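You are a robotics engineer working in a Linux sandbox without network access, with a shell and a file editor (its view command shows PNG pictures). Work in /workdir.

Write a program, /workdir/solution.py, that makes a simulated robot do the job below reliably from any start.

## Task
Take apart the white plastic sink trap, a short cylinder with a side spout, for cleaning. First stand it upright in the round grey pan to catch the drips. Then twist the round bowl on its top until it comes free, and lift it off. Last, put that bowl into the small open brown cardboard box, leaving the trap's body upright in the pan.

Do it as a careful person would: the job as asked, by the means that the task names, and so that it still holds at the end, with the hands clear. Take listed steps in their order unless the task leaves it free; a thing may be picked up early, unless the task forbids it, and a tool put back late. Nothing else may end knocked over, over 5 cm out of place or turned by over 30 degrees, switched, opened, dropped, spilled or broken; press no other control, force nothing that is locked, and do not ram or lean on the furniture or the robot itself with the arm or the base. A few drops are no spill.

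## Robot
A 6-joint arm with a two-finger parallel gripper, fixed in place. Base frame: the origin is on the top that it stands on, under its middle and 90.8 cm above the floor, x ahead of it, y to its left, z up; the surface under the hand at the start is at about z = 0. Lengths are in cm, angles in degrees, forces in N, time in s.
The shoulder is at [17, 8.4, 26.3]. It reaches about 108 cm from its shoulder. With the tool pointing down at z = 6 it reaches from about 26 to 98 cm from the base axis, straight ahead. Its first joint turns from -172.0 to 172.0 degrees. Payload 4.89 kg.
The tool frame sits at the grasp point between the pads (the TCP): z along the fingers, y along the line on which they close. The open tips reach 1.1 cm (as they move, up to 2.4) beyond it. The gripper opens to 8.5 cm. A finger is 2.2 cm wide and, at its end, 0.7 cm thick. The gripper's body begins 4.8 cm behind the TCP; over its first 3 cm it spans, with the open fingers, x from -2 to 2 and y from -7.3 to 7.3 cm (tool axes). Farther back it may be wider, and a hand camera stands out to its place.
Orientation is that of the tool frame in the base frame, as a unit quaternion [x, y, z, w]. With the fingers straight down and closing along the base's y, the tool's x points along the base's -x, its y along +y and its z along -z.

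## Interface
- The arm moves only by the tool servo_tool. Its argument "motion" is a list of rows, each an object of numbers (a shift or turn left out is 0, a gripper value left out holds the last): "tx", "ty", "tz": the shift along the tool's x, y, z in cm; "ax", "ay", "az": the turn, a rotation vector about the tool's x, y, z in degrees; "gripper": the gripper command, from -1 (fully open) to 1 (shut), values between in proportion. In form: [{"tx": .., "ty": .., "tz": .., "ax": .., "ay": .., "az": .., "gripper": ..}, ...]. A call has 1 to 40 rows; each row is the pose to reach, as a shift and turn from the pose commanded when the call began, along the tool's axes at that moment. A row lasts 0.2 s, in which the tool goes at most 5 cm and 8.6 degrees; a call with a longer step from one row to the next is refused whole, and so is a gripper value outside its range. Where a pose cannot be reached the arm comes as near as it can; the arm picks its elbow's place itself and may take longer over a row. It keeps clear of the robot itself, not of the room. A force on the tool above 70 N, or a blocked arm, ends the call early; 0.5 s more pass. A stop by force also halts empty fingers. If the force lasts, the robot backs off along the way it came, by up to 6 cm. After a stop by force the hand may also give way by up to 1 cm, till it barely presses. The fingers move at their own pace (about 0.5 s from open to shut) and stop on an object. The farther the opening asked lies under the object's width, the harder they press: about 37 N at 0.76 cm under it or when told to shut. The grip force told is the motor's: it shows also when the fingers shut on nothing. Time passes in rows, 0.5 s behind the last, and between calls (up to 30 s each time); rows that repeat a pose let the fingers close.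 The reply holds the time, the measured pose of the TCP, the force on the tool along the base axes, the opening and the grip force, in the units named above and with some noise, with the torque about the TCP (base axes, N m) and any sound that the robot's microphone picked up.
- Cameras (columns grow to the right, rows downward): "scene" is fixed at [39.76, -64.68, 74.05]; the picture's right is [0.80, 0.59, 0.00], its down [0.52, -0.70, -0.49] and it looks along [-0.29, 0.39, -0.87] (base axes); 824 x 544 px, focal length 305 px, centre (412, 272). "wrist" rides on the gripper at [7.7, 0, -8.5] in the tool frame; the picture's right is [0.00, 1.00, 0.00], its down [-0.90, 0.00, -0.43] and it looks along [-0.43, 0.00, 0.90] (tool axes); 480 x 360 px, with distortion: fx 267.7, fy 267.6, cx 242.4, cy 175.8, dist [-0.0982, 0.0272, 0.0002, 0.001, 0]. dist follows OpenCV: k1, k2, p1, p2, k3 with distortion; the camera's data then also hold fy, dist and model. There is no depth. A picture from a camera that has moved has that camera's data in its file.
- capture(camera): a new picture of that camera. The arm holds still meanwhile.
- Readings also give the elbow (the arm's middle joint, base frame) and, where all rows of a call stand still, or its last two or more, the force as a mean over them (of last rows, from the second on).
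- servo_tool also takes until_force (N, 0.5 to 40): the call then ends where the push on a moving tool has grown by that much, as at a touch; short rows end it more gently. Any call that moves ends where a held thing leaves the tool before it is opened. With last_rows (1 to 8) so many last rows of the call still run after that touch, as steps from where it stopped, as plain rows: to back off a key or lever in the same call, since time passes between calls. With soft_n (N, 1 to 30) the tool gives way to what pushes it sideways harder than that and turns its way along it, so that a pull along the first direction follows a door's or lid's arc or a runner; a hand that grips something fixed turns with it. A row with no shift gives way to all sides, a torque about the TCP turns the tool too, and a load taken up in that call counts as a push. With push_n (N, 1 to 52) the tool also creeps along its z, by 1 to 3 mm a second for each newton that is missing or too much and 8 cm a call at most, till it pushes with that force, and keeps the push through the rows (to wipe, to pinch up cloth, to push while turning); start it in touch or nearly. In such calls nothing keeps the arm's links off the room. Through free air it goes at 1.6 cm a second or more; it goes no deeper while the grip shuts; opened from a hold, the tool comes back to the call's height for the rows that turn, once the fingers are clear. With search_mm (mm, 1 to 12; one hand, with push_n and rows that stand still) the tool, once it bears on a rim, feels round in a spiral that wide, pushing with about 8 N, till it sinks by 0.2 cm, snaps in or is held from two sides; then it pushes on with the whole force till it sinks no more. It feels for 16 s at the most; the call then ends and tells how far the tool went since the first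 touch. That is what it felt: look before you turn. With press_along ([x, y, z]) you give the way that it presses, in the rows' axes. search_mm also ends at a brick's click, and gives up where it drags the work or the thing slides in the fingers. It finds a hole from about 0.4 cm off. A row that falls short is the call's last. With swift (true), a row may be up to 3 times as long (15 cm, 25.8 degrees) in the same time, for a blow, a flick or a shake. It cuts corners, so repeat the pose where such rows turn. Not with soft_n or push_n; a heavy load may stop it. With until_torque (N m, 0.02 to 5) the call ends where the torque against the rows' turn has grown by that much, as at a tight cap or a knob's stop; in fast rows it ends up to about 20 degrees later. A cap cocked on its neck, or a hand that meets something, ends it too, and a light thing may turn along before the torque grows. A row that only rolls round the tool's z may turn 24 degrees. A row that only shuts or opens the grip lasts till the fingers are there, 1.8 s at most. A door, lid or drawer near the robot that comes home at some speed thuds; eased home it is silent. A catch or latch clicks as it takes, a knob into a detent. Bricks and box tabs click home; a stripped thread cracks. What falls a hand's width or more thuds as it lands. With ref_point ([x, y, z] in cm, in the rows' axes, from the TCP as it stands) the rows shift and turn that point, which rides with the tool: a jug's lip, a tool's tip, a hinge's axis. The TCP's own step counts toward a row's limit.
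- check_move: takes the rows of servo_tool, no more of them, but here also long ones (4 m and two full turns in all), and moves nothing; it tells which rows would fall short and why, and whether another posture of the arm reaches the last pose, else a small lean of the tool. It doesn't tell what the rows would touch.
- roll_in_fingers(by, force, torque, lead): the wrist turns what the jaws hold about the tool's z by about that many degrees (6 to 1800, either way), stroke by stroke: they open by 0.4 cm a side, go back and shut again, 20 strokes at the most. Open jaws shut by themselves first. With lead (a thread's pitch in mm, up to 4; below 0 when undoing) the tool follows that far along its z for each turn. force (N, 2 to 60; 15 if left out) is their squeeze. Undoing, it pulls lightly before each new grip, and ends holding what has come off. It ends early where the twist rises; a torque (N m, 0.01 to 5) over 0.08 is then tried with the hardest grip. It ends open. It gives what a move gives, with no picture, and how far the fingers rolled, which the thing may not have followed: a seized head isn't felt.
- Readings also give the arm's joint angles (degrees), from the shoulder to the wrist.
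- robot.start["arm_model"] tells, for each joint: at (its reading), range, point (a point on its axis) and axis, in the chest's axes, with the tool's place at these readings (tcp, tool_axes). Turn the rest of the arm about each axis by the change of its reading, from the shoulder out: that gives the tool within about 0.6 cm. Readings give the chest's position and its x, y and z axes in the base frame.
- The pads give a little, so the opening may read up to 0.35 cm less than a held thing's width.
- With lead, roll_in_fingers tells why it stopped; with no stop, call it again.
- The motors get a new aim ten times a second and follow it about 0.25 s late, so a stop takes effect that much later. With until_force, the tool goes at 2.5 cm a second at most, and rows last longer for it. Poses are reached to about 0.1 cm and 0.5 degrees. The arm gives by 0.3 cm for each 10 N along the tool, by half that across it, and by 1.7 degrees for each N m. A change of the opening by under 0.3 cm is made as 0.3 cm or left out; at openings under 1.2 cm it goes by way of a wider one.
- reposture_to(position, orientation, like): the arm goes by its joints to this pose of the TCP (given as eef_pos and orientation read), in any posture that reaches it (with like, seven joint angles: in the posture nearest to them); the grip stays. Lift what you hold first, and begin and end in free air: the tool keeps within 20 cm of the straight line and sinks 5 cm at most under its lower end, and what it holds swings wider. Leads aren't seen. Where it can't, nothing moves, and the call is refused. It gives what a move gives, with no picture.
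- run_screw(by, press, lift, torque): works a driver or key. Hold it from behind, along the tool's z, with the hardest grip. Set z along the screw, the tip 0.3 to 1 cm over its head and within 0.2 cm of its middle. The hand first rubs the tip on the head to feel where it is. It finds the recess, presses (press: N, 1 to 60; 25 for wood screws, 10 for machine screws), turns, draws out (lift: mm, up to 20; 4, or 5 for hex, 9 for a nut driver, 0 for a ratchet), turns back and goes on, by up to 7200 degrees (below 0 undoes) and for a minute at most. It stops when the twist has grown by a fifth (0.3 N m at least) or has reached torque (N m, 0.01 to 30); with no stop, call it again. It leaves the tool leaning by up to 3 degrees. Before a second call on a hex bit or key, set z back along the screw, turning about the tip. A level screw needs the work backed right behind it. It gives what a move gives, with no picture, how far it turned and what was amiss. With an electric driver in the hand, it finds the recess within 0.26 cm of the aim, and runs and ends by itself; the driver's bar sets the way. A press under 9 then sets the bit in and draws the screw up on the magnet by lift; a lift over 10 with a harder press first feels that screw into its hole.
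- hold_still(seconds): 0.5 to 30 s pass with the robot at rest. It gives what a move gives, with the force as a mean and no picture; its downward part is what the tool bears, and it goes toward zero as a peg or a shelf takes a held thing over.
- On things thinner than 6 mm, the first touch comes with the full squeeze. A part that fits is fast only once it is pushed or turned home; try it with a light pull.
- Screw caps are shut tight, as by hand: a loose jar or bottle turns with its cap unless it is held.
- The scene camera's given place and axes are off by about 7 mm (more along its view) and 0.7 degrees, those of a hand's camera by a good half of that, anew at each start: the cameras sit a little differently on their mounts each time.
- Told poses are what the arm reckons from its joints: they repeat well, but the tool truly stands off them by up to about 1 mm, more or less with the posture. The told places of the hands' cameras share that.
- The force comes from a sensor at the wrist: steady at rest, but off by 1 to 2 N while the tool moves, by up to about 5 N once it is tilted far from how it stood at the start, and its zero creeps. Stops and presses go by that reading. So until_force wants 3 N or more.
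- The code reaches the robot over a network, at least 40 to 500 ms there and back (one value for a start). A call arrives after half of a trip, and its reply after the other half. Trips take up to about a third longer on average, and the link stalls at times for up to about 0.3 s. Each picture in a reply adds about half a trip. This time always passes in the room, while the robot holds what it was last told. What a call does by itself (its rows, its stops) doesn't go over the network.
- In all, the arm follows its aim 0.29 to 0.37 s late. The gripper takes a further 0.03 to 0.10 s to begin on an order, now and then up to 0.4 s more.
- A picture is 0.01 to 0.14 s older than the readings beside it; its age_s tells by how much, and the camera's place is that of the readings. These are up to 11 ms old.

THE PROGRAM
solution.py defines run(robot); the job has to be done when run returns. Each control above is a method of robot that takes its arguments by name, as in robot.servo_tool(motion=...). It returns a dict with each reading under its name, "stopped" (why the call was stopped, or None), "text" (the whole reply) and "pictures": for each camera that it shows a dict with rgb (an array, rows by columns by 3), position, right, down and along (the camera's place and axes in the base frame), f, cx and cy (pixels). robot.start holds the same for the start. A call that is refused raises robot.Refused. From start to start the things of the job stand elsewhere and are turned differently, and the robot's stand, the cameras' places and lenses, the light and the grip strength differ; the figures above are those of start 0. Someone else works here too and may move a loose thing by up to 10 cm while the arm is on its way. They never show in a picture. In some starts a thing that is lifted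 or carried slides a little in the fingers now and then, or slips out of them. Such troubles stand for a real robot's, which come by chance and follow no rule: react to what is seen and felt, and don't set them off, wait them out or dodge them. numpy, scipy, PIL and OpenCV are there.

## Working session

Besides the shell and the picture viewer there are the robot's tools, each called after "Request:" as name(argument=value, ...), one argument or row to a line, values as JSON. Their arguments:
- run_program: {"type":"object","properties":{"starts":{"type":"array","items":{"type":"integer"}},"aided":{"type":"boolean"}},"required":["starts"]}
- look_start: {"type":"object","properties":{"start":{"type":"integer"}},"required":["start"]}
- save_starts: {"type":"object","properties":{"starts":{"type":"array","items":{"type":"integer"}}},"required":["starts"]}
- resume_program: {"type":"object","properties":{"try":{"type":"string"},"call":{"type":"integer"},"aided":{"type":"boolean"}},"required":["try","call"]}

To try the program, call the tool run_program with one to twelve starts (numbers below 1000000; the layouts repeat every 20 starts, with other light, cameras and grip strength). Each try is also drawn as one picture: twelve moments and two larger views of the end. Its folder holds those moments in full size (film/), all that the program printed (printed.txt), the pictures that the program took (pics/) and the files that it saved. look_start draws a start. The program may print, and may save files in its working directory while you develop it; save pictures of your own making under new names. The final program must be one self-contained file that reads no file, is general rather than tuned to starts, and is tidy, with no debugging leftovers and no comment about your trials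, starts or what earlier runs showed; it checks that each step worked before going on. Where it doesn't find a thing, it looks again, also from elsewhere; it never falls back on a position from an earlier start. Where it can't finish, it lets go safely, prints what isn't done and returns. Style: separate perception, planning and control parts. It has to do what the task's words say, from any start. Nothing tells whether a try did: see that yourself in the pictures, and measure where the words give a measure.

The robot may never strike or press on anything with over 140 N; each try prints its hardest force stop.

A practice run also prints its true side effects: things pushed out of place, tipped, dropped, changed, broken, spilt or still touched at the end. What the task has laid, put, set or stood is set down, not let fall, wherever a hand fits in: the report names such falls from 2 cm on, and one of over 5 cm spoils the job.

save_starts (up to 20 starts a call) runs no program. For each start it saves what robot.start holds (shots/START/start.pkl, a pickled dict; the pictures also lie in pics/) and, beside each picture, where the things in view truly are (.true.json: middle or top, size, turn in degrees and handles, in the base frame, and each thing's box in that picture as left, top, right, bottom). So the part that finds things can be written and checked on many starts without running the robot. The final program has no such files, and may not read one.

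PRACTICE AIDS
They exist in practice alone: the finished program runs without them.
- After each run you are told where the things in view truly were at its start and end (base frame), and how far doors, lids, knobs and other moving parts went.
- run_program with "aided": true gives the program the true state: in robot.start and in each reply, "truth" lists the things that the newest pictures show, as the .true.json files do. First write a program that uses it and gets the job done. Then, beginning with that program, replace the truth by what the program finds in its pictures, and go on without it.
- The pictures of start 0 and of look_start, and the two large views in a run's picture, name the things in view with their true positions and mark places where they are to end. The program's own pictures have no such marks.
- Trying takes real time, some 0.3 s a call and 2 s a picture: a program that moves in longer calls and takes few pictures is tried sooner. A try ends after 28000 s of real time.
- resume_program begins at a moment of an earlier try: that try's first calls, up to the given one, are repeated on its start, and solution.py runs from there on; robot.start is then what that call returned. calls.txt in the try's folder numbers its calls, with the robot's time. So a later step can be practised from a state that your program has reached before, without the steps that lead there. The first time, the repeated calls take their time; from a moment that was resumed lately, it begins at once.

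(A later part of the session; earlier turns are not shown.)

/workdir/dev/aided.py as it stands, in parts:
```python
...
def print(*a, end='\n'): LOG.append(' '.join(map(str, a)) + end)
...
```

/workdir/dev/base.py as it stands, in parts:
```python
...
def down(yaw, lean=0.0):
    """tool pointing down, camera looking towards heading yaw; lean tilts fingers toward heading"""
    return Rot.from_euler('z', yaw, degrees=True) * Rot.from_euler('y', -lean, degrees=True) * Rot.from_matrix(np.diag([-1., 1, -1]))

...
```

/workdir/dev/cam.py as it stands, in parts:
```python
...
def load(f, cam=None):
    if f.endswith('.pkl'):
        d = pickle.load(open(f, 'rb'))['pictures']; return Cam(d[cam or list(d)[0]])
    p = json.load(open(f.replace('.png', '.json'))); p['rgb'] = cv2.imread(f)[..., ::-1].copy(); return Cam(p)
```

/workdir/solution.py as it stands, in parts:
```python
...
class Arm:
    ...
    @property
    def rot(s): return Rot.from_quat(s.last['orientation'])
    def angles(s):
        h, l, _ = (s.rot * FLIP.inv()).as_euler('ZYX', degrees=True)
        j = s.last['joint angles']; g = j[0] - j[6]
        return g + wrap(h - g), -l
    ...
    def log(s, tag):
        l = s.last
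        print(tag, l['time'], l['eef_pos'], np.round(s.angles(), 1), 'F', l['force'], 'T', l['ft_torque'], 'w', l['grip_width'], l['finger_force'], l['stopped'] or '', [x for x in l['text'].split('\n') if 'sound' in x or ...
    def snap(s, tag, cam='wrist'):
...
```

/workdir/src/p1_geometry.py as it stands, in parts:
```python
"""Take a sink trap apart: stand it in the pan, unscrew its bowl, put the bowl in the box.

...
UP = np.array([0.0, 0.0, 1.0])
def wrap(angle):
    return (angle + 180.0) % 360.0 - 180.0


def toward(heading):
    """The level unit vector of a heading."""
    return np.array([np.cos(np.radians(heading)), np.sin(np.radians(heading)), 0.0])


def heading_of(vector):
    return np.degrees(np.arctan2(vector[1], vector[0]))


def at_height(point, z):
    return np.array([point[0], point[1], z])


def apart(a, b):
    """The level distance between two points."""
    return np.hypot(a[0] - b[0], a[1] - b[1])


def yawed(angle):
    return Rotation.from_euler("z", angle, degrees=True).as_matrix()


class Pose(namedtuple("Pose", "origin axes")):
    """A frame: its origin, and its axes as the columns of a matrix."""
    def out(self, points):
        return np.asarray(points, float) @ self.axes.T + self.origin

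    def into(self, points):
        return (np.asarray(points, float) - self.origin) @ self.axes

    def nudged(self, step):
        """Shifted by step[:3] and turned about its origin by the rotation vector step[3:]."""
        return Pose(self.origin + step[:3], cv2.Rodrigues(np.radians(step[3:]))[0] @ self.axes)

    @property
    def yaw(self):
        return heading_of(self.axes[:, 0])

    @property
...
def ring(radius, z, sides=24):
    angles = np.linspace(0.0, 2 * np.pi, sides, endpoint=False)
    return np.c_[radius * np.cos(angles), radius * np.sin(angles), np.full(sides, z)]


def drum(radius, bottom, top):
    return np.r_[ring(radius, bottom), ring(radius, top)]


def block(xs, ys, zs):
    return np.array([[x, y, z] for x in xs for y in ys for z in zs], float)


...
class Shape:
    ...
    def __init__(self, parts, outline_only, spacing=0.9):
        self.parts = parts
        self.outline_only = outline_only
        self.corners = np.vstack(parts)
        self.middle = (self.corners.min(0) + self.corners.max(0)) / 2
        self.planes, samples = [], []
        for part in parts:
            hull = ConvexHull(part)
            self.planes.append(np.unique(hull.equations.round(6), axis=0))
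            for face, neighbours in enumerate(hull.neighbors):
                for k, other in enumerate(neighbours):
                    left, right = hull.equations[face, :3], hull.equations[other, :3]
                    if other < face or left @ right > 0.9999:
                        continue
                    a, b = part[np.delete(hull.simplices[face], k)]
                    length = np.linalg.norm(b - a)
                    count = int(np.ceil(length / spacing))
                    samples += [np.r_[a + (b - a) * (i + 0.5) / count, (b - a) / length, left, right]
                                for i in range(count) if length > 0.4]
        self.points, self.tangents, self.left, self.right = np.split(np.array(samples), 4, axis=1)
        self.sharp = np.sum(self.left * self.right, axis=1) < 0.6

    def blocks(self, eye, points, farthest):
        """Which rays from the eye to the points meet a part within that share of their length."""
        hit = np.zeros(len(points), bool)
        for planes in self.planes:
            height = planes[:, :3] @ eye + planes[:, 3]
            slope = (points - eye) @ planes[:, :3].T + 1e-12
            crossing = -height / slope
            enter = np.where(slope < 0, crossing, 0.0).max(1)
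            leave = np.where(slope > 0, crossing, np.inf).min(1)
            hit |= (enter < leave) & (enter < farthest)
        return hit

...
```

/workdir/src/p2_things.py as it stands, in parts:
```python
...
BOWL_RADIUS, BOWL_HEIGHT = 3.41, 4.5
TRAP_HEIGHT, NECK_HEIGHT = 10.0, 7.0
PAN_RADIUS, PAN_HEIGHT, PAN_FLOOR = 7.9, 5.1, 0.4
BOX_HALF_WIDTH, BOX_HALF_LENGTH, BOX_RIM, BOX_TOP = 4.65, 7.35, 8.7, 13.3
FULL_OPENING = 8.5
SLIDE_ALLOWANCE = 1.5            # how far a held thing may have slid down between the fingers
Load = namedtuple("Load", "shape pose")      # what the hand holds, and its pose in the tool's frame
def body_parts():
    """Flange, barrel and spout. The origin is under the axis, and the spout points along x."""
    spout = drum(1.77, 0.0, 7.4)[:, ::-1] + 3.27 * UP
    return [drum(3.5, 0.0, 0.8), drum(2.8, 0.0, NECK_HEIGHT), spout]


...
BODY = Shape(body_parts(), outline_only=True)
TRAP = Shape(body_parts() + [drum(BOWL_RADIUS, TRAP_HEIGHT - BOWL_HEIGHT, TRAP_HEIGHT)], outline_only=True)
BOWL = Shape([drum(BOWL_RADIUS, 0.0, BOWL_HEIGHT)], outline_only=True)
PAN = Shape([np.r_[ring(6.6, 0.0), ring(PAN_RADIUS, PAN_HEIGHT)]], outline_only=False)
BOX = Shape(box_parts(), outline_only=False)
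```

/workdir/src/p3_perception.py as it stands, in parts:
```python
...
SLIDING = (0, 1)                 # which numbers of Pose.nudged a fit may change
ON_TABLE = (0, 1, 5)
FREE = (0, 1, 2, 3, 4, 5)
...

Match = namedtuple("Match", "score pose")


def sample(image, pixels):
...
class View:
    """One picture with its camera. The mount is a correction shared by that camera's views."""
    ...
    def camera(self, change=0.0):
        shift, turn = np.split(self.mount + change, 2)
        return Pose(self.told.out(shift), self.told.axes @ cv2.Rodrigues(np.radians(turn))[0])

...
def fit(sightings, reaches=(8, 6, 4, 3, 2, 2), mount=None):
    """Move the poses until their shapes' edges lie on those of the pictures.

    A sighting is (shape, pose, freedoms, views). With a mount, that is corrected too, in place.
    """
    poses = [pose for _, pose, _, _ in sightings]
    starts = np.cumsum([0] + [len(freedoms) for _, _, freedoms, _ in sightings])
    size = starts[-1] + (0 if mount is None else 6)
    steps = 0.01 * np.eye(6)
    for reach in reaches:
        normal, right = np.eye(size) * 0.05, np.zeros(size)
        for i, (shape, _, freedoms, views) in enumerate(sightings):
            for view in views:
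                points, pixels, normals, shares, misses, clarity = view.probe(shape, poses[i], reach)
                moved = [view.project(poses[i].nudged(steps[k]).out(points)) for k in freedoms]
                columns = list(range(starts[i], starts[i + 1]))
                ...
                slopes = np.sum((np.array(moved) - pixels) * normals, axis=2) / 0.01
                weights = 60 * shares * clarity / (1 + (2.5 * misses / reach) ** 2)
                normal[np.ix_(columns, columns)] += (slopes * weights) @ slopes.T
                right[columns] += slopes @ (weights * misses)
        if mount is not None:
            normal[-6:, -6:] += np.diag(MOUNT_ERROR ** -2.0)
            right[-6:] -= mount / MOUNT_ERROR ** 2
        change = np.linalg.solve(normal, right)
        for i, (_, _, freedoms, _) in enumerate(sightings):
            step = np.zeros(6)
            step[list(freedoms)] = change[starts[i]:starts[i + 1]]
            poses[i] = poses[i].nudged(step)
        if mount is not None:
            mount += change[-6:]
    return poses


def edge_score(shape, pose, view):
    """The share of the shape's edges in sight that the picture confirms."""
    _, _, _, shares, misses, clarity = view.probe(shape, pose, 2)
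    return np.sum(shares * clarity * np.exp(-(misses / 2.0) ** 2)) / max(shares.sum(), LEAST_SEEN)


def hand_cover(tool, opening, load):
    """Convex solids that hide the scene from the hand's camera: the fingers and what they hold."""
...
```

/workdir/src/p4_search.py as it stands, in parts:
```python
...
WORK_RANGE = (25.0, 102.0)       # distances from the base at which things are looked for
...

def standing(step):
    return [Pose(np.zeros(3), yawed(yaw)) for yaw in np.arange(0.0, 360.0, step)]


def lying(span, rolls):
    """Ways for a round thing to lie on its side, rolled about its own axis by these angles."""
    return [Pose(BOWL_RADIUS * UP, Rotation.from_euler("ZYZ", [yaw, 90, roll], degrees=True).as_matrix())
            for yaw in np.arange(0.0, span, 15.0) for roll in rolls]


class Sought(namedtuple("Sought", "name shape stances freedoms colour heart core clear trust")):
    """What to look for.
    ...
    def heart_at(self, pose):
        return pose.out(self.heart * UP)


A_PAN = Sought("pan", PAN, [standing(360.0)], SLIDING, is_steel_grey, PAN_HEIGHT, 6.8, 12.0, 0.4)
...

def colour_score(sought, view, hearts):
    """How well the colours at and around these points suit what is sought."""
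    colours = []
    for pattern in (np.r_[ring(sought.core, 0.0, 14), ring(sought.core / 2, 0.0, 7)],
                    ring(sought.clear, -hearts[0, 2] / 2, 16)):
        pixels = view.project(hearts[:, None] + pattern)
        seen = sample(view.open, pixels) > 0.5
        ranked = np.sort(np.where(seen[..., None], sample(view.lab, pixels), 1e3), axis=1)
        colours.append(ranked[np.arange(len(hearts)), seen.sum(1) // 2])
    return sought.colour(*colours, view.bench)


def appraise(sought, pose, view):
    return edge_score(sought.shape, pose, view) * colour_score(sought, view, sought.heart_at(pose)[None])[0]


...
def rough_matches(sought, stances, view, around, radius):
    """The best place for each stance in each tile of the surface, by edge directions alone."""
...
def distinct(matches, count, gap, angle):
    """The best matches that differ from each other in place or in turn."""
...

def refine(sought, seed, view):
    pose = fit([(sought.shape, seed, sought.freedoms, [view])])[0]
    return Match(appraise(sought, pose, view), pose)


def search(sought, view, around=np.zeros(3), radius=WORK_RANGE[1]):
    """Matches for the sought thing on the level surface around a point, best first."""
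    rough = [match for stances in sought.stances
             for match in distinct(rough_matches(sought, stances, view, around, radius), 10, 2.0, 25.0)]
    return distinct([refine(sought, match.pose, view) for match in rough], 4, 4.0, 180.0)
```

```bash
cd /workdir && python - <<'EOF'
p='/workdir/src/p1_geometry.py'; s=open(p).read()
s=s.replace('''    def blocks(self, eye''','''    def gap(self, points):
        """About how far the nearest of these points stays outside the shape."""
        return min(np.max(points @ planes[:, :3].T + planes[:, 3], axis=1).min() for planes in self.planes)

    def blocks(self, eye''')
s=s.replace('''        self.middle = (self.corners.min(0) + self.corners.max(0)) / 2
''','')
s=s.replace('''        return (np.asarray(points, float) - self.origin) @ self.axes
''','''        return (np.asarray(points, float) - self.origin) @ self.axes

    def carrying(self, inner):
        """The pose of a frame that is given in this one."""
        return Pose(self.out(inner.origin), self.axes @ inner.axes)

    def relative(self, outer):
        """Another frame as this one sees it."""
        return Pose(self.into(outer.origin), self.axes.T @ outer.axes)
''')
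open(p,'w').write(s)

p='/workdir/src/p3_perception.py'; s=open(p).read()
s=s.replace('''Match = namedtuple("Match", "score pose")
''','''Match = namedtuple("Match", "score pose")
Sighting = namedtuple("Sighting", "shape pose freedoms views")
''')
s=s.replace('''    """Move the poses until their shapes' edges lie on those of the pictures.

    A sighting is (shape, pose, freedoms, views). With a mount, that is corrected too, in place.
    """
    poses = [pose for _, pose, _, _ in sightings]
    starts = np.cumsum([0] + [len(freedoms) for _, _, freedoms, _ in sightings])
''','''    """Move the sightings' poses until their shapes' edges lie on those of the pictures.

    With a mount, that is corrected too, in place.
    """
    poses = [sighting.pose for sighting in sightings]
    starts = np.cumsum([0] + [len(sighting.freedoms) for sighting in sightings])
''')
s=s.replace('''        for i, (_, _, freedoms, _) in enumerate(sightings):
            step = np.zeros(6)
            step[list(freedoms)] =''','''        for i, sighting in enumerate(sightings):
            step = np.zeros(6)
            step[list(sighting.freedoms)] =''')
open(p,'w').write(s)

p='/workdir/src/p4_search.py'; s=open(p).read()
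s=s.replace('''def standing(step):
    return [Pose(np.zeros(3), yawed(yaw))''','''def standing(step, z=0.0):
    return [Pose(z * UP, yawed(yaw))''')
a=s.index('A_PAN = '); b=s.index('def colour_score')
s=s[:a]+'''A_PAN = Sought("pan", PAN, [standing(360.0)], SLIDING, is_steel_grey, PAN_HEIGHT, 6.8, 12.0, 0.5)
A_BOX = Sought("box", BOX, [standing(7.5)], ON_TABLE, is_brown, BOX_RIM, 4.6, 14.0, 0.4)
A_TRAP = Sought("trap", TRAP, [standing(15.0), lying(360.0, (-77, 77))], FREE, is_white, 7.7, 2.4, 9.0, 0.65)
A_BODY = Sought("body", BODY, [standing(15.0), lying(360.0, (-77, 77))], FREE, is_white, 5.0, 2.0, 9.0, 0.65)
A_BOWL = Sought("bowl", BOWL, [standing(360.0), standing(360.0, BOWL_SEAT + PAN_FLOOR), lying(180.0, (0,))],
                FREE, is_white, BOWL_HEIGHT / 2, 2.2, 7.0, 0.55)


'''+s[b:]
a=s.index('def refine(')
s=s[:a]+'''def refine(sought, seed, view):
    """Fit a pose to one view, which tells its place and turn but hardly its height and tilt."""
    freedoms = [k for k in sought.freedoms if k in ON_TABLE]
    pose = fit([Sighting(sought.shape, seed, freedoms, [view])])[0]
    return Match(appraise(sought, pose, view), pose)


def search(sought, view, around=np.zeros(3), radius=WORK_RANGE[1]):
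    """Plausible matches for the sought thing on the level surface around a point, best first."""
    rough = [match for stances in sought.stances
             for match in distinct(rough_matches(sought, stances, view, around, radius), 10, 2.0, 25.0)]
    view.maps.clear()
    matches = distinct([refine(sought, match.pose, view) for match in rough], 3, 4.0, 40.0)
    return [match for match in matches if match.score > 0.6 * sought.trust]


def find_again(shape, pose, view):
    """The best match within about a centimetre of a known pose."""
    seeds = [Pose(pose.origin + shift, pose.axes) for shift in np.r_[[np.zeros(3)], ring(0.7, 0.0, 6)]]
    poses = [fit([Sighting(shape, seed, SLIDING, [view])])[0] for seed in seeds]
    return max((Match(edge_score(shape, pose, view), pose) for pose in poses), key=lambda m: m.score)


class Layout:
    """Where the things were last seen from several sides. These views also calibrate the camera."""

    def __init__(self):
        self.mount = np.zeros(6)
        self.sightings = {}

    def __getitem__(self, sought):
        return self.sightings[sought.name].pose

    def obstacles(self, *kinds):
        return [self.sightings[kind.name] for kind in kinds]

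    def enter(self, sought, views, seeds):
        """Fit each seed to all the views, and keep the best if it is convincing."""
        before = self.mount.copy()
        best_score, best = sought.trust, None
        for seed in seeds:
            trial = {**self.sightings, sought.name: Sighting(sought.shape, seed, sought.freedoms, views)}
            poses = fit(list(trial.values()), (8, 8, 6, 6, 4, 3, 2, 2), self.mount)
            trial = {name: trial[name]._replace(pose=pose) for name, pose in zip(trial, poses)}
            scores = sorted(appraise(sought, trial[sought.name].pose, view) for view in views)
            score = np.average(scores, weights=[0.5] + [1.0] * (len(views) - 1))
            if score > best_score:
                best_score, best = score, (trial, self.mount.copy())
            self.mount[:] = before
        if best is not None:
            self.sightings, self.mount[:] = best
        return best is not None
'''
open(p,'w').write(s)

p='/workdir/src/p2_things.py'; s=open(p).read()
s=s.replace("TRAP_HEIGHT, NECK_HEIGHT = 10.0, 7.0\n","TRAP_HEIGHT, NECK_HEIGHT, NECK_RADIUS = 10.0, 7.0, 2.8\nBOWL_SEAT = 5.7                  # height of the bowl's lower edge on the body, half unscrewed\nBOWL_FLATS = 14                  # on the shut trap, one of them faces at right angles to the spout\n")
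s=s.replace("drum(2.8, 0.0, NECK_HEIGHT)","drum(NECK_RADIUS, 0.0, NECK_HEIGHT)")
open(p,'w').write(s)
EOF
cat > src/p5_planning.py <<'EOF'


# ======================================================================================
# Planning
# ======================================================================================

FINGERS_DOWN = np.diag([-1.0, 1.0, -1.0])
ROLL_RANGE = 168.0               # how far the heading may lie from the arm's swing
VIEW_REACH = 88.0
DEEP_GRIP, SHALLOW_GRIP = 2.65, 1.1      # depths of the TCP under a thing's top
APPROACH = 9.0                   # length of the straight way to and from a grip
SPOUT_ROOM = 2.05                # the trap's axis stands this far from the pan's middle
BOX_SPOT = np.array([-0.42, 0.0, 0.0])   # the middle of the gap beside the box's flap
AMPLE_GAP = 2.0

# Points on the open hand's outside, in the tool's frame.
HAND = np.vstack([block((-1.1, 0.0, 1.1), (-5.1, -4.3, 4.3, 5.1), np.arange(-2.0, 1.5, 0.8)),
                  block((-1.5, 0.0, 1.5), (-6.4, -5.5, 5.5, 6.4), (-4.2, -3.4, -2.6)),
                  block((-2.0, 0.0, 2.0), np.linspace(-7.3, 7.3, 15), (-7.8, -6.3, -4.8)),
                  block((5.0, 7.5, 10.0), (-2.5, 0.0, 2.5), (-10.0, -7.5))])


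class Aim(namedtuple("Aim", "point heading lean")):
    """A pose of the tool: its camera looks toward the heading, and its fingers lean that way."""

    @property
    def pose(self):
        turn = Rotation.from_euler("ZY", [self.heading, -self.lean], degrees=True)
        return Pose(self.point, turn.as_matrix() @ FINGERS_DOWN)

    def at(self, z):
        return self._replace(point=at_height(self.point, z))

    def backed(self, distance):
        return self._replace(point=self.pose.out(-distance * UP))

    def blended(self, other, share):
        return Aim(*(mine + share * (theirs - mine) for mine, theirs in zip(self, other)))


def swing(point):
    """The first joint's angle when the hand is over the point."""
    x, y = point[0] - 6.0, point[1]
    return np.degrees(np.arctan2(y, x) - np.arcsin(min(13.4 / np.hypot(x, y), 1.0)))


def wound(point, heading):
    """The nearest heading that the wrist can take over the point."""
    return swing(point) + np.clip(wrap(heading - swing(point)), -ROLL_RANGE, ROLL_RANGE)


def reach_below(load):
    """How far the fingers or their load may hang under the TCP."""
    if load is None:
        return 2.4
    return np.max(load.pose.out(load.shape.corners)[:, 2]) + SLIDE_ALLOWANCE


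def travel_height(load):
    """The TCP's height at which everything on the table is cleared."""
    return BOX_TOP + 1.0 + reach_below(load)


def clearance(points, obstacles):
    return min([AMPLE_GAP] + [thing.shape.gap(thing.pose.into(points)) for thing in obstacles])


def viewpoint(target, turn, load):
    """From where the hand's camera sees the target clear of the fingers and their load."""
    heading = swing(target) + turn
    point = target + (-1.8 if load is None else 5.0) * toward(heading)
    point[:2] *= min(1.0, VIEW_REACH / np.linalg.norm(point[:2]))
    height = target[2] + (17.0 if turn else 22.0)
    return Aim(at_height(point, max(height, travel_height(load))), heading, 0.0)


def overview(azimuth):
    return Aim(55.0 * toward(azimuth) + 42.0 * UP, azimuth, -10.0)


def flat_headings(trap):
    """Headings at which the jaws lie on two flats of the shut trap's bowl."""
    return trap.yaw + 360.0 / BOWL_FLATS * np.arange(BOWL_FLATS)


def grip_from_above(point, headings, favourite, obstacles):
    """Of these headings, one that leaves the hand room and lies near the favourite."""
    aims = [Aim(point, wound(point, heading), 0.0) for heading in headings]
    return max(aims, key=lambda aim: clearance(aim.pose.out(HAND), obstacles)
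               - 0.002 * abs(aim.heading - favourite))


def plan_trap_grip(sought, pose, obstacles):
    """A grip on the top of the trap or of its body; on a fallen one, a grip that can raise it."""
    top = np.max(sought.shape.corners[:, 2])
    if pose.tilt < 8.0:
        point = pose.out((top - DEEP_GRIP) * UP) if sought is A_TRAP else pose.out((top - 0.8) * UP)
        return grip_from_above(point, flat_headings(pose), wound(point, pose.yaw), obstacles)
    point = pose.out((top - (BOWL_HEIGHT / 2 if sought is A_TRAP else 0.9)) * UP)
    return Aim(point, wound(point, heading_of(-pose.axes[:, 2])), min(pose.tilt, 30.0)).backed(0.3)


def plan_bowl_grip(bowl, favourite, obstacles):
    """A grip across the bowl, along its axis or square to it, shallow enough to enter the box."""
    middle = bowl.out(BOWL_HEIGHT / 2 * UP)
    axis = bowl.axes[:, 2] * np.sign(bowl.axes[2, 2])
    tilt = min(bowl.tilt, 180.0 - bowl.tilt)
    end = middle + (BOWL_HEIGHT / 2 - SHALLOW_GRIP) * axis
    if tilt < 8.0:
        return grip_from_above(end, np.arange(0.0, 360.0, 10.0), wound(end, favourite), obstacles)
    if tilt < 45.0:
        return Aim(end, wound(end, heading_of(axis)), -tilt)
    return Aim(middle, wound(middle, heading_of(-axis)), tilt - 90.0).backed(0.4)


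def plan_pan_spot(load, heading, pan, box):
    """Where the tool is when its load stands in the pan, with room to twist it beside the box."""
    axis = load.pose.axes[:, 2]
    lean = np.degrees(np.arctan2(-axis[0], -axis[2]))
    options = []
    for turn in np.arange(-ROLL_RANGE, ROLL_RANGE + 1.0, 6.0):
        aim = Aim(np.zeros(3), swing(pan.origin) + turn, lean)
        held = aim.pose.carrying(load.pose)
        foot = at_height(pan.origin, PAN_FLOOR) - SPOUT_ROOM * toward(held.yaw)
        aim = aim._replace(point=foot - held.origin)
        swept = np.r_[aim.pose.out(HAND), foot + ring(7.5, 12.0, 48)]
        options.append((clearance(swept, [box]) - 0.002 * abs(aim.heading - heading), aim))
    return max(options, key=lambda option: option[0])[1]


def carry_height(start, goal, load, box):
    """Just over the pan's rim, unless the box is in the way."""
    if abs(start.lean) + abs(goal.lean) > 16.0:
        return travel_height(load)
    low = PAN_HEIGHT + 0.8 + reach_below(load)
    points = np.r_[HAND, load.pose.out(load.shape.corners) + SLIDE_ALLOWANCE * UP]
    way = [start.blended(goal, share).at(low).pose.out(points) for share in np.linspace(0.0, 1.0, 20)]
    return low if clearance(np.vstack(way), [box]) > 1.0 else travel_height(load)


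def plan_box_spot(load, box):
    """Where the tool is when the bowl is on the box's floor, with the fingers along the box."""
    spot = box.out(BOX_SPOT)
    aim = Aim(np.zeros(3), wound(spot, box.yaw), 0.0)
    held = aim.pose.carrying(load.pose).out(load.shape.corners)
    return aim._replace(point=spot - at_height(held.mean(0), held[:, 2].min()))


def stands_in(pan, pose):
    return pose.tilt < 6.0 and apart(pose.origin, pan.origin) < 3.4 and pose.origin[2] < PAN_FLOOR + 0.8


def lies_in(box, bowl):
    x, y, z = np.abs(box.into(bowl.out(BOWL_HEIGHT / 2 * UP)))
    return x < BOX_HALF_WIDTH - 1.5 and y < BOX_HALF_LENGTH - 1.5 and z < BOX_RIM - 2.5
EOF
cat > src/p6_control.py <<'EOF'


# ======================================================================================
# Control
# ======================================================================================

ROW_SHIFT, ROW_TURN = 4.0, 7.5   # the longest step of a row
ARM_STIFFNESS = 19.0             # N a centimetre along the tool
LIGHT_PUSH = 14.0                # keeps the body still under a loosened bowl
LOOSE_TORQUE = 0.2               # a loosened bowl turns with less than this
WEDGED_OPENING = 7.15            # wider jaws have lost their hold on the bowl's flats
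FREEING_TURN = 500.0             # from loosened to well off the thread
TRIES = 6


class Mishap(Exception):
    """A step went wrong in a way that a new look and another try may mend."""


class Stuck(Exception):
    """The job cannot be carried on."""


class Arm:
    """Moves the tool, and keeps track of what it holds."""

    def __init__(self, robot):
        self.robot = robot
        self.reading = robot.start
        self.load = None
        self.source = None       # the aim at which the load was taken
        self.load_width = 0.0

    @property
    def pose(self):
        return Pose(np.array(self.reading["eef_pos"], float),
                    Rotation.from_quat(self.reading["orientation"]).as_matrix())

    @property
    def aim(self):
        """The present aim, with the heading counted as the wrist is wound."""
        heading, lean, _ = Rotation.from_matrix(self.pose.axes @ FINGERS_DOWN).as_euler("ZYX", degrees=True)
        joints = self.reading["joint angles"]
        winding = joints[0] - joints[-1]
        return Aim(self.pose.origin, winding + wrap(heading - winding), -lean)

    @property
    def opening(self):
        return self.reading["grip_width"]

    def send(self, rows, **options):
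        """Run the rows. Tells whether the call was stopped."""
        self.reading = self.robot.servo_tool(motion=rows, **options)
        if self.load is not None and self.opening < self.load_width - 1.5:
            self.load = None
            raise Mishap("the load slipped out of the fingers")
        return bool(self.reading["stopped"])

    def glide(self, aim, step=ROW_SHIFT, **options):
        """Go straight to the aim. Tells whether the arm was stopped on the way."""
        for _ in range(8):
            start, here = self.aim, self.pose
            turn = np.hypot(aim.heading - start.heading, aim.lean - start.lean)
            count = int(np.ceil(max(np.linalg.norm(aim.point - start.point) / step, turn / ROW_TURN, 1)))
            rows = []
            for k in range(min(count, 40 if turn < 150.0 else 20)):
                goal = here.relative(start.blended(aim, (k + 1) / count).pose)
                numbers = np.r_[goal.origin, Rotation.from_matrix(goal.axes).as_rotvec(degrees=True)]
                rows.append(dict(zip(("tx", "ty", "tz", "ax", "ay", "az"), numbers.tolist())))
            if self.send(rows, **options):
                return True
            if len(rows) == count:
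                break
        return False

    def move(self, aim, step=ROW_SHIFT, within=0.15):
        """Go straight to the aim through free air, and make sure of getting there."""
        for _ in range(3):
            if self.glide(aim, step):
                raise Mishap("the arm was stopped on its way")
            if np.linalg.norm(self.pose.origin - aim.point) < within:
                return
        if np.linalg.norm(self.pose.origin - aim.point) > max(within, 0.5):
            raise Mishap("a place is out of the arm's reach")

    def rise(self, height):
        if self.pose.origin[2] < height - 0.3:
            self.move(self.aim.at(height), step=2.5, within=0.5)

    def travel(self, aim, within=0.15):
        """Go to the aim by a way that clears the things on the table."""
        height = travel_height(self.load)
        self.rise(height)
        if aim.point[2] < height - 0.5:
            self.move(aim.at(height), within=0.5)
        self.move(aim, within=within)

    def set_opening(self, width):
        self.send([{"gripper": float(np.clip(1.0 - 2.0 * width / FULL_OPENING, -1.0, 1.0))}])

    def grip(self, aim, shape, pose, width):
        """Feel the way in from where the hand hovers, and shut it on a thing of that width."""
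        if self.glide(aim, step=1.5, until_force=6):
            raise Mishap("the fingers met something on their way in")
        self.set_opening(0.0)
        if abs(self.opening - width) > 0.6:
            raise Mishap("the fingers did not close on the thing")
        self.load, self.load_width = Load(shape, self.pose.relative(pose)), self.opening
        self.source = self.aim

    def lower(self, aim, force):
        """Go down until the load bears on something, which has to be at about the aim's height."""
        touched = self.glide(aim.at(aim.point[2] - 1.0), step=0.5, until_force=force)
        if not touched or self.pose.origin[2] > aim.point[2] + 3.6:
            raise Mishap("the load did not come to rest where it should")

    def let_go(self, room=FULL_OPENING):
        """Open the jaws by that much, draw the hand back along its fingers and open it wide."""
        self.load = None
        self.set_opening(self.opening + room)
        self.move(self.aim.backed(APPROACH), step=2.0, within=1.0)
        if self.opening < FULL_OPENING - 0.3:
            self.rise(travel_height(None))
            self.set_opening(FULL_OPENING)

    def put_back(self):
        self.travel(self.source.at(travel_height(self.load)))
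        self.lower(self.source, 4)
        self.let_go()

    def twist(self, angle, rows, push):
        """Turn anticlockwise while pressing down. Gives the torque that holds against it."""
        if self.send([{"az": -angle * (k + 1) / rows} for k in range(rows)], push_n=push):
            raise Mishap("the twist was stopped")
        return -self.reading["ft_torque"][2]

    def stop_pressing(self):
        if self.reading["force"][2] > 3.0:
            self.send([{"tz": -self.reading["force"][2] / ARM_STIFFNESS}])


class Lookout:
    """Takes the pictures in which things are found, and moves the hand's camera for them."""

    def __init__(self, robot, arm, layout):
        self.robot, self.arm, self.layout = robot, arm, layout

    def wrist_view(self):
        picture = self.robot.capture(camera="wrist")["pictures"]["wrist"]
        return View(picture, self.layout.mount, hand_cover(self.arm.pose, self.arm.opening, self.arm.load))

    def scene_view(self):
        return View(self.robot.capture(camera="scene")["pictures"]["scene"], np.zeros(6))

    def inspect(self, sought, place):
        """Look at a place from three sides. Tells whether the thing is there."""
        views, matches = [], []
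        target = at_height(place, sought.heart)
        wound_by = self.arm.aim.heading - swing(target)
        for turn in (80.0, 0.0, -80.0) if wound_by > 0 else (-80.0, 0.0, 80.0):
            self.arm.travel(viewpoint(target, turn, self.arm.load), within=8.0)
            views.append(self.wrist_view())
            matches += search(sought, views[-1], at_height(target, 0.0), 14.0)
            if matches:
                target = sought.heart_at(max(matches, key=lambda m: m.score).pose)
            elif len(views) == 2:
                return False
        return self.layout.enter(sought, views, [match.pose for match in distinct(matches, 5, 1.5, 12.0)])

    def leads(self, sought, places):
        """Places worth a close look: the given ones, then what wider and wider looks turn up."""
        yield from places
        yield from likely_places(sought, self.scene_view())
        for azimuth in (0.0, -45.0, 45.0):
            self.arm.travel(overview(azimuth), within=8.0)
            yield from likely_places(sought, self.wrist_view())
            yield from likely_places(sought, self.scene_view())

    def locate(self, sought, *places):
        tried = []
        for place in self.leads(sought, places):
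            if sum(apart(place, other) < 6.0 for other in tried) < 2:
                if self.inspect(sought, place):
                    return self.layout[sought]
                tried.append(place)
        raise Stuck(f"the {sought.name} is nowhere to be seen")

    def locate_beside(self, sought, neighbour):
        """Find a thing anew, if possible in the pictures just taken of its neighbour."""
        if self.layout.enter(sought, self.layout.sightings[neighbour.name].views, [self.layout[sought]]):
            return self.layout[sought]
        return self.locate(sought, self.layout[sought].origin)

    def last_look(self, sought, pose):
        """Where the thing is, if that is still near the pose."""
        match = find_again(sought.shape, pose, self.wrist_view())
        return match.pose if match.score > sought.trust else None

    def has_moved(self, sought):
        """Check that the pan or the box is where it was, and find it anew if that is in doubt."""
        before = self.layout[sought]
        seen = self.last_look(sought, before)
        if seen is not None and apart(seen.origin, before.origin) < 0.5:
            return False
        self.locate(sought, before.origin)
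        return True
EOF
cat >> src/p4_search.py <<'EOF'
EOF
python - <<'EOF'
p='/workdir/src/p4_search.py'; s=open(p).read()
s=s.replace('''def find_again(''','''def likely_places(sought, view):
    return [sought.heart_at(match.pose) for match in distinct(search(sought, view), 2, 6.0, 180.0)]


def find_again(''')
open(p,'w').write(s)
EOF
cat > src/p7_job.py <<'EOF'


# ======================================================================================
# The job
# ======================================================================================

class Job:
    """The steps of the job. Each one checks its result, and can be tried again after a mishap."""

    def __init__(self, robot):
        self.robot = robot
        self.arm = Arm(robot)
        self.layout = Layout()
        self.lookout = Lookout(robot, self.arm, self.layout)
        self.poses = {}          # of the white things, as long as nothing has disturbed them
        self.tight = True
        self.turn_left = FREEING_TURN

    def survey(self):
        view = View(self.robot.start["pictures"]["scene"], np.zeros(6))
        for sought in (A_BOX, A_PAN, A_TRAP):
            self.lookout.locate(sought, *likely_places(sought, view))
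        self.poses[A_TRAP.name] = self.layout[A_TRAP]

    def take(self, sought, plan):
        """Grip a white thing as the plan says for its pose, after a last look at it."""
        pose = self.poses.pop(sought.name, None)
        for _ in range(3):
            if pose is None:
                pose = self.lookout.locate(sought, self.arm.pose.origin)
            self.arm.travel(plan(pose).backed(APPROACH))
            pose = self.lookout.last_look(sought, pose)
            if pose is not None:
                grip = plan(pose)
                if np.linalg.norm(grip.backed(APPROACH).point - self.arm.pose.origin) > 0.3:
                    self.arm.move(grip.backed(APPROACH))
                self.arm.grip(grip, sought.shape, pose, 2 * (NECK_RADIUS if sought is A_BODY else BOWL_RADIUS))
                return pose
        raise Mishap(f"the {sought.name} is not where it was seen")

    def hover_over(self, sought, plan, height):
        """Carry the load over its planned spot in the pan or the box, wherever that is by then."""
        for _ in range(3):
            spot, before = plan(), self.layout[sought]
            self.arm.rise(height)
            self.arm.move(spot.at(height))
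            if not self.lookout.has_moved(sought):
                return spot
            height = travel_height(self.arm.load)
            if apart(self.layout[sought].origin, before.origin) < 0.5:
                spot = plan()
                self.arm.travel(spot.at(height))
                return spot
        raise Mishap(f"the {sought.name} does not stay in one place")

    def stand_in_pan(self, sought):
        arm, layout = self.arm, self.layout
        (box,) = layout.obstacles(A_BOX)
        if arm.load is None:
            self.take(sought, lambda pose: plan_trap_grip(sought, pose, [box]))

        def plan():
            return plan_pan_spot(arm.load, arm.source.heading, layout[A_PAN], box)

        arm.lower(self.hover_over(A_PAN, plan, carry_height(arm.aim, plan(), arm.load, box)), 4)
        arm.let_go()
        self.check_in_pan(sought, arm.pose.origin)

    def check_in_pan(self, sought, place):
        pose = self.poses[sought.name] = self.lookout.locate(sought, place)
        if not stands_in(self.lookout.locate_beside(A_PAN, sought), pose):
            raise Mishap(f"the {sought.name} is not upright in the pan")

    def stand_trap(self):
        self.stand_in_pan(A_TRAP)
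        foot = self.layout[A_TRAP].origin
        self.poses = {A_BOWL.name: Pose(at_height(foot, PAN_FLOOR + BOWL_SEAT), np.eye(3))}

    def twist_bowl(self):
        """One stroke of the wrist. Pressing the trap down keeps its body from turning along."""
        arm = self.arm

        def plan(bowl):
            point = bowl.out((BOWL_HEIGHT - DEEP_GRIP) * UP)
            return grip_from_above(point, flat_headings(self.layout[A_TRAP]), swing(point) - ROLL_RANGE, [])

        bowl = self.take(A_BOWL, plan)
        hard_push = float(np.clip(1.7 * arm.reading["finger_force"], 30.0, 50.0))
        arm.twist(0.0, 10, hard_push if self.tight else LIGHT_PUSH)
        easy_steps = 0
        while self.turn_left > 0.0:
            room = swing(bowl.origin) + ROLL_RANGE - arm.aim.heading
            if room < 12.0:
                break
            if self.tight:
                easy = arm.twist(12.0, 3, hard_push) < LOOSE_TORQUE and arm.opening < WEDGED_OPENING
                easy_steps = easy_steps + 1 if easy else 0
                self.tight = easy_steps < 2
            else:
                angle = min(room, 75.0)
                self.tight = arm.twist(angle, 6, LIGHT_PUSH) > LOOSE_TORQUE
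                self.turn_left -= 0.0 if self.tight else angle
        arm.stop_pressing()
        self.poses[A_BOWL.name] = Pose(at_height(arm.pose.origin, bowl.origin[2]), np.eye(3))
        arm.let_go()

    def take_bowl(self):
        layout = self.layout

        def plan(bowl):
            outside = apart(bowl.origin, layout[A_PAN].origin) > PAN_RADIUS
            obstacles = layout.obstacles(A_BOX, A_PAN) if outside else layout.obstacles(A_BOX)
            return plan_bowl_grip(bowl, layout[A_BOX].yaw, obstacles)

        bowl = self.take(A_BOWL, plan)
        self.arm.rise(travel_height(self.arm.load))
        return bowl

    def free_bowl(self):
        for _ in range(4):
            if self.turn_left > 0.0:
                self.twist_bowl()
        if self.turn_left > 0.0:
            raise Stuck("the bowl does not loosen")
        bowl = self.take_bowl()
        if bowl.tilt < 8.0 and bowl.origin[2] > BOWL_SEAT - 1.0:
            left_behind = search(A_BODY, self.lookout.wrist_view(), at_height(bowl.origin, PAN_FLOOR), 3.0)
            if not left_behind:
                self.turn_left = 200.0
                self.arm.put_back()
                raise Mishap("the body came up with the bowl")

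    def box_bowl(self):
        arm, layout = self.arm, self.layout
        if arm.load is None:
            self.take_bowl()
        spot = self.hover_over(A_BOX, lambda: plan_box_spot(arm.load, layout[A_BOX]), travel_height(arm.load))
        arm.lower(spot, 3)
        bowl = arm.pose.carrying(arm.load.pose)
        arm.let_go(room=0.7)
        arm.rise(22.0)
        view = self.lookout.wrist_view()
        box, bowl = find_again(BOX, layout[A_BOX], view), find_again(BOWL, bowl, view)
        if box.score < A_BOX.trust or bowl.score < A_BOWL.trust or not lies_in(box.pose, bowl.pose):
            self.poses[A_BOWL.name] = self.lookout.locate(A_BOWL, spot.point)
            if not lies_in(self.lookout.locate(A_BOX, spot.point), self.poses[A_BOWL.name]):
                raise Mishap("the bowl is not in the box")

    def leave_body(self):
        if self.arm.load is None and A_BODY.name not in self.layout.sightings:
            self.check_in_pan(A_BODY, self.layout[A_TRAP].origin)
        else:
            self.stand_in_pan(A_BODY)

    def persist(self, step):
        """Run a step until it works. After a mishap the hand first gets clear."""
        for attempt in range(TRIES):
            try:
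                if attempt:
                    self.get_clear()
                return step()
            except (Mishap, self.robot.Refused) as mishap:
                trouble = mishap
                print(f"Trying again: {mishap}.")
        raise Stuck(trouble)

    def get_clear(self):
        if self.arm.load is None:
            self.arm.let_go()
        else:
            self.arm.rise(travel_height(self.arm.load))

    def give_up(self):
        """Set down whatever is held, and take the hand out of the way."""
        try:
            if self.arm.load is not None:
                self.arm.put_back()
        except (Mishap, self.robot.Refused):
            pass
        try:
            self.arm.let_go()
        except (Mishap, self.robot.Refused) as mishap:
            print(f"The hand could not get clear: {mishap}.")


def run(robot):
    job = Job(robot)
    steps = [("find the trap, the pan and the box", job.survey),
             ("stand the trap in the pan", job.stand_trap),
             ("twist the bowl free and lift it off", job.free_bowl),
             ("put the bowl in the box", job.box_bowl),
             ("make sure that the body is upright in the pan", job.leave_body)]
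    for i, (_, step) in enumerate(steps):
        try:
            job.persist(step)
        except Stuck as reason:
            job.give_up()
            print(f"Stopped: {reason}. Not done: {'; '.join(name for name, _ in steps[i:])}.")
            return
    print("Done: the bowl is in the box, and the body stands upright in the pan.")
EOF
cat > dev/trace.py <<'EOF'


# ---- development tracer ----
import functools as _ft
_LOG = []
_ARM = []
def _fmt(x):
    if isinstance(x, Sought): return x.name
    if isinstance(x, Match): return f"M{x.score:.2f}@{_fmt(x.pose)}"
    if isinstance(x, Pose): return f"({x.origin[0]:.2f},{x.origin[1]:.2f},{x.origin[2]:.2f} y{x.yaw:.0f} t{x.tilt:.0f})"
    if isinstance(x, Aim): return f"A({x.point[0]:.2f},{x.point[1]:.2f},{x.point[2]:.2f} h{x.heading:.0f} l{x.lean:.0f})"
    if isinstance(x, (float, np.floating)): return f"{x:.2f}"
    if isinstance(x, np.ndarray): return str(x.round(1).tolist())
    if isinstance(x, (list, tuple)): return '[' + ' '.join(filter(None, map(_fmt, x))) + ']'
    if isinstance(x, (bool, int, str, np.bool_)) or x is None: return str(x)
    return ''
def _state():
    r = _ARM[0].reading
    return f"{_fmt(_ARM[0].aim)} F{r['force']} Tz{r['ft_torque'][2]} w{r['grip_width']} g{r['finger_force']}"
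def _wrap(owner, name, args=True, state=False, extra=None):
    f = owner[name] if isinstance(owner, dict) else getattr(owner, name)
    @_ft.wraps(f)
    def g(*a, **k):
        try: out = f(*a, **k)
        except Exception as e:
            _LOG.append(f"{_ARM[0].reading['time']:.0f} {name} RAISED {e!r} {_state()} {_ARM[0].reading.get('stopped')}"); raise
        _LOG.append(f"{_ARM[0].reading['time']:.0f} {name} {_fmt(a) if args else ''} -> {_fmt(out)} {_state() if state else ''} {extra(*a) if extra else ''}")
        return out
    if isinstance(owner, dict): owner[name] = g
    else: setattr(owner, name, g)
_init = Arm.__init__
def _arm_init(self, robot): _init(self, robot); _ARM[:] = [self]
Arm.__init__ = _arm_init
for _n in ('search', 'find_again'): _wrap(globals(), _n)
for _n in ('grip', 'lower', 'twist', 'stop_pressing', 'put_back'): _wrap(Arm, _n, state=True)
_wrap(Layout, 'enter', args=False, extra=lambda s, so, v, seeds: f"{so.name} {_fmt(s[so]) if so.name in s.sightings else ''} {_fmt([appraise(so, s[so], x) for x in v]) if so.name in s.sightings else ''} mount {s.mount.round(2)}")
for _n in ('survey', 'stand_trap', 'free_bowl', 'box_bowl', 'leave_body'): _wrap(Job, _n, args=False, state=True)
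_NPIC = [0]
_wv = Lookout.wrist_view
def _wrist_view(self):
    v = _wv(self); _NPIC[0] += 1; _LOG.append(f"   pic {_NPIC[0]} {_fmt(self.arm.aim)}"); return v
Lookout.wrist_view = _wrist_view
_run = run
def run(robot):
    _LOG.clear(); _NPIC[0] = 0
    try: _run(robot)
    finally: open('log.txt', 'w').write('\n'.join(_LOG) + '\n')
EOF
cat > dev/build.sh <<'EOF'
#!/bin/bash
# build.sh [extra files appended]
cd /workdir && cat src/p*.py "$@" > solution.py && python -m py_compile solution.py && wc -l solution.py
EOF
chmod +x dev/build.sh; dev/build.sh dev/trace.py; python -c "exec(open('/workdir/solution.py').read())"
```

```text
1154 solution.py
```

Request:
run_program(
  starts=[3],
)

```text
start 3: the program ran to its end; ended at 262 s after 125 calls; force stops 0; side effects: none; picture: runs/012_start3/film.png
truly, at the start (base frame, cm): bottle trap middle [57.9, -57.9, 3.5], turned -45.0 degrees; drip pan middle [69.3, -41.0, 2.5], turned -45.0 degrees; trap bowl middle [56.6, -56.6, 7.8], turned -45.0 degrees; small open carton middle [47.9, -10.8, 6.6], turned 136.0 degrees; brass nut middle [43.1, -48.8, 0.7], turned -45.0 degrees; snag list middle [33.2, -29.0, 0.0], its own corners [[46.1, -28.9, 0.0], [28.9, -16.8, 0.1], [20.3, -29.1, 0.0], [37.5, -41.2, 0.0]], 100% lying open; hinge plate middle [47.0, -13.5, 0.9], turned 137.0 degrees
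truly, at the end (base frame, cm): bottle trap middle [69.4, -39.0, 3.9], turned 19.0 degrees; drip pan middle [69.5, -40.9, 2.5], turned -44.0 degrees; trap bowl middle [48.8, -10.6, 3.6], turned 116.0 degrees; small open carton middle [47.9, -10.8, 6.6], turned 136.0 degrees; line laser switch middle [83.9, -65.8, 10.8], turned to -0.0 degrees (shut 0.0, open 50.0); line laser middle [84.9, -63.6, 5.0], turned 155.0 degrees; brass nut middle [43.1, -48.8, 0.7], turned -45.0 degrees; snag list middle [33.2, -29.0, 0.0], its own corners [[46.1, -28.9, 0.0], [28.9, -16.8, 0.1], [20.3, -29.1, 0.0], [37.5, -41.2, 0.0]], 100% lying open
truly, parts that move: hinge adjusting screw turns from 0 (shut) to 360 (open) degrees: -0 at the start, -0 to -0 on the way, -0 at the end; line laser switch turns from 0 (shut) to 50 (open) degrees: -0 at the start, -0 to -0 on the way, -0 at the end
Done: the bowl is in the box, and the body stands upright in the pan.
```

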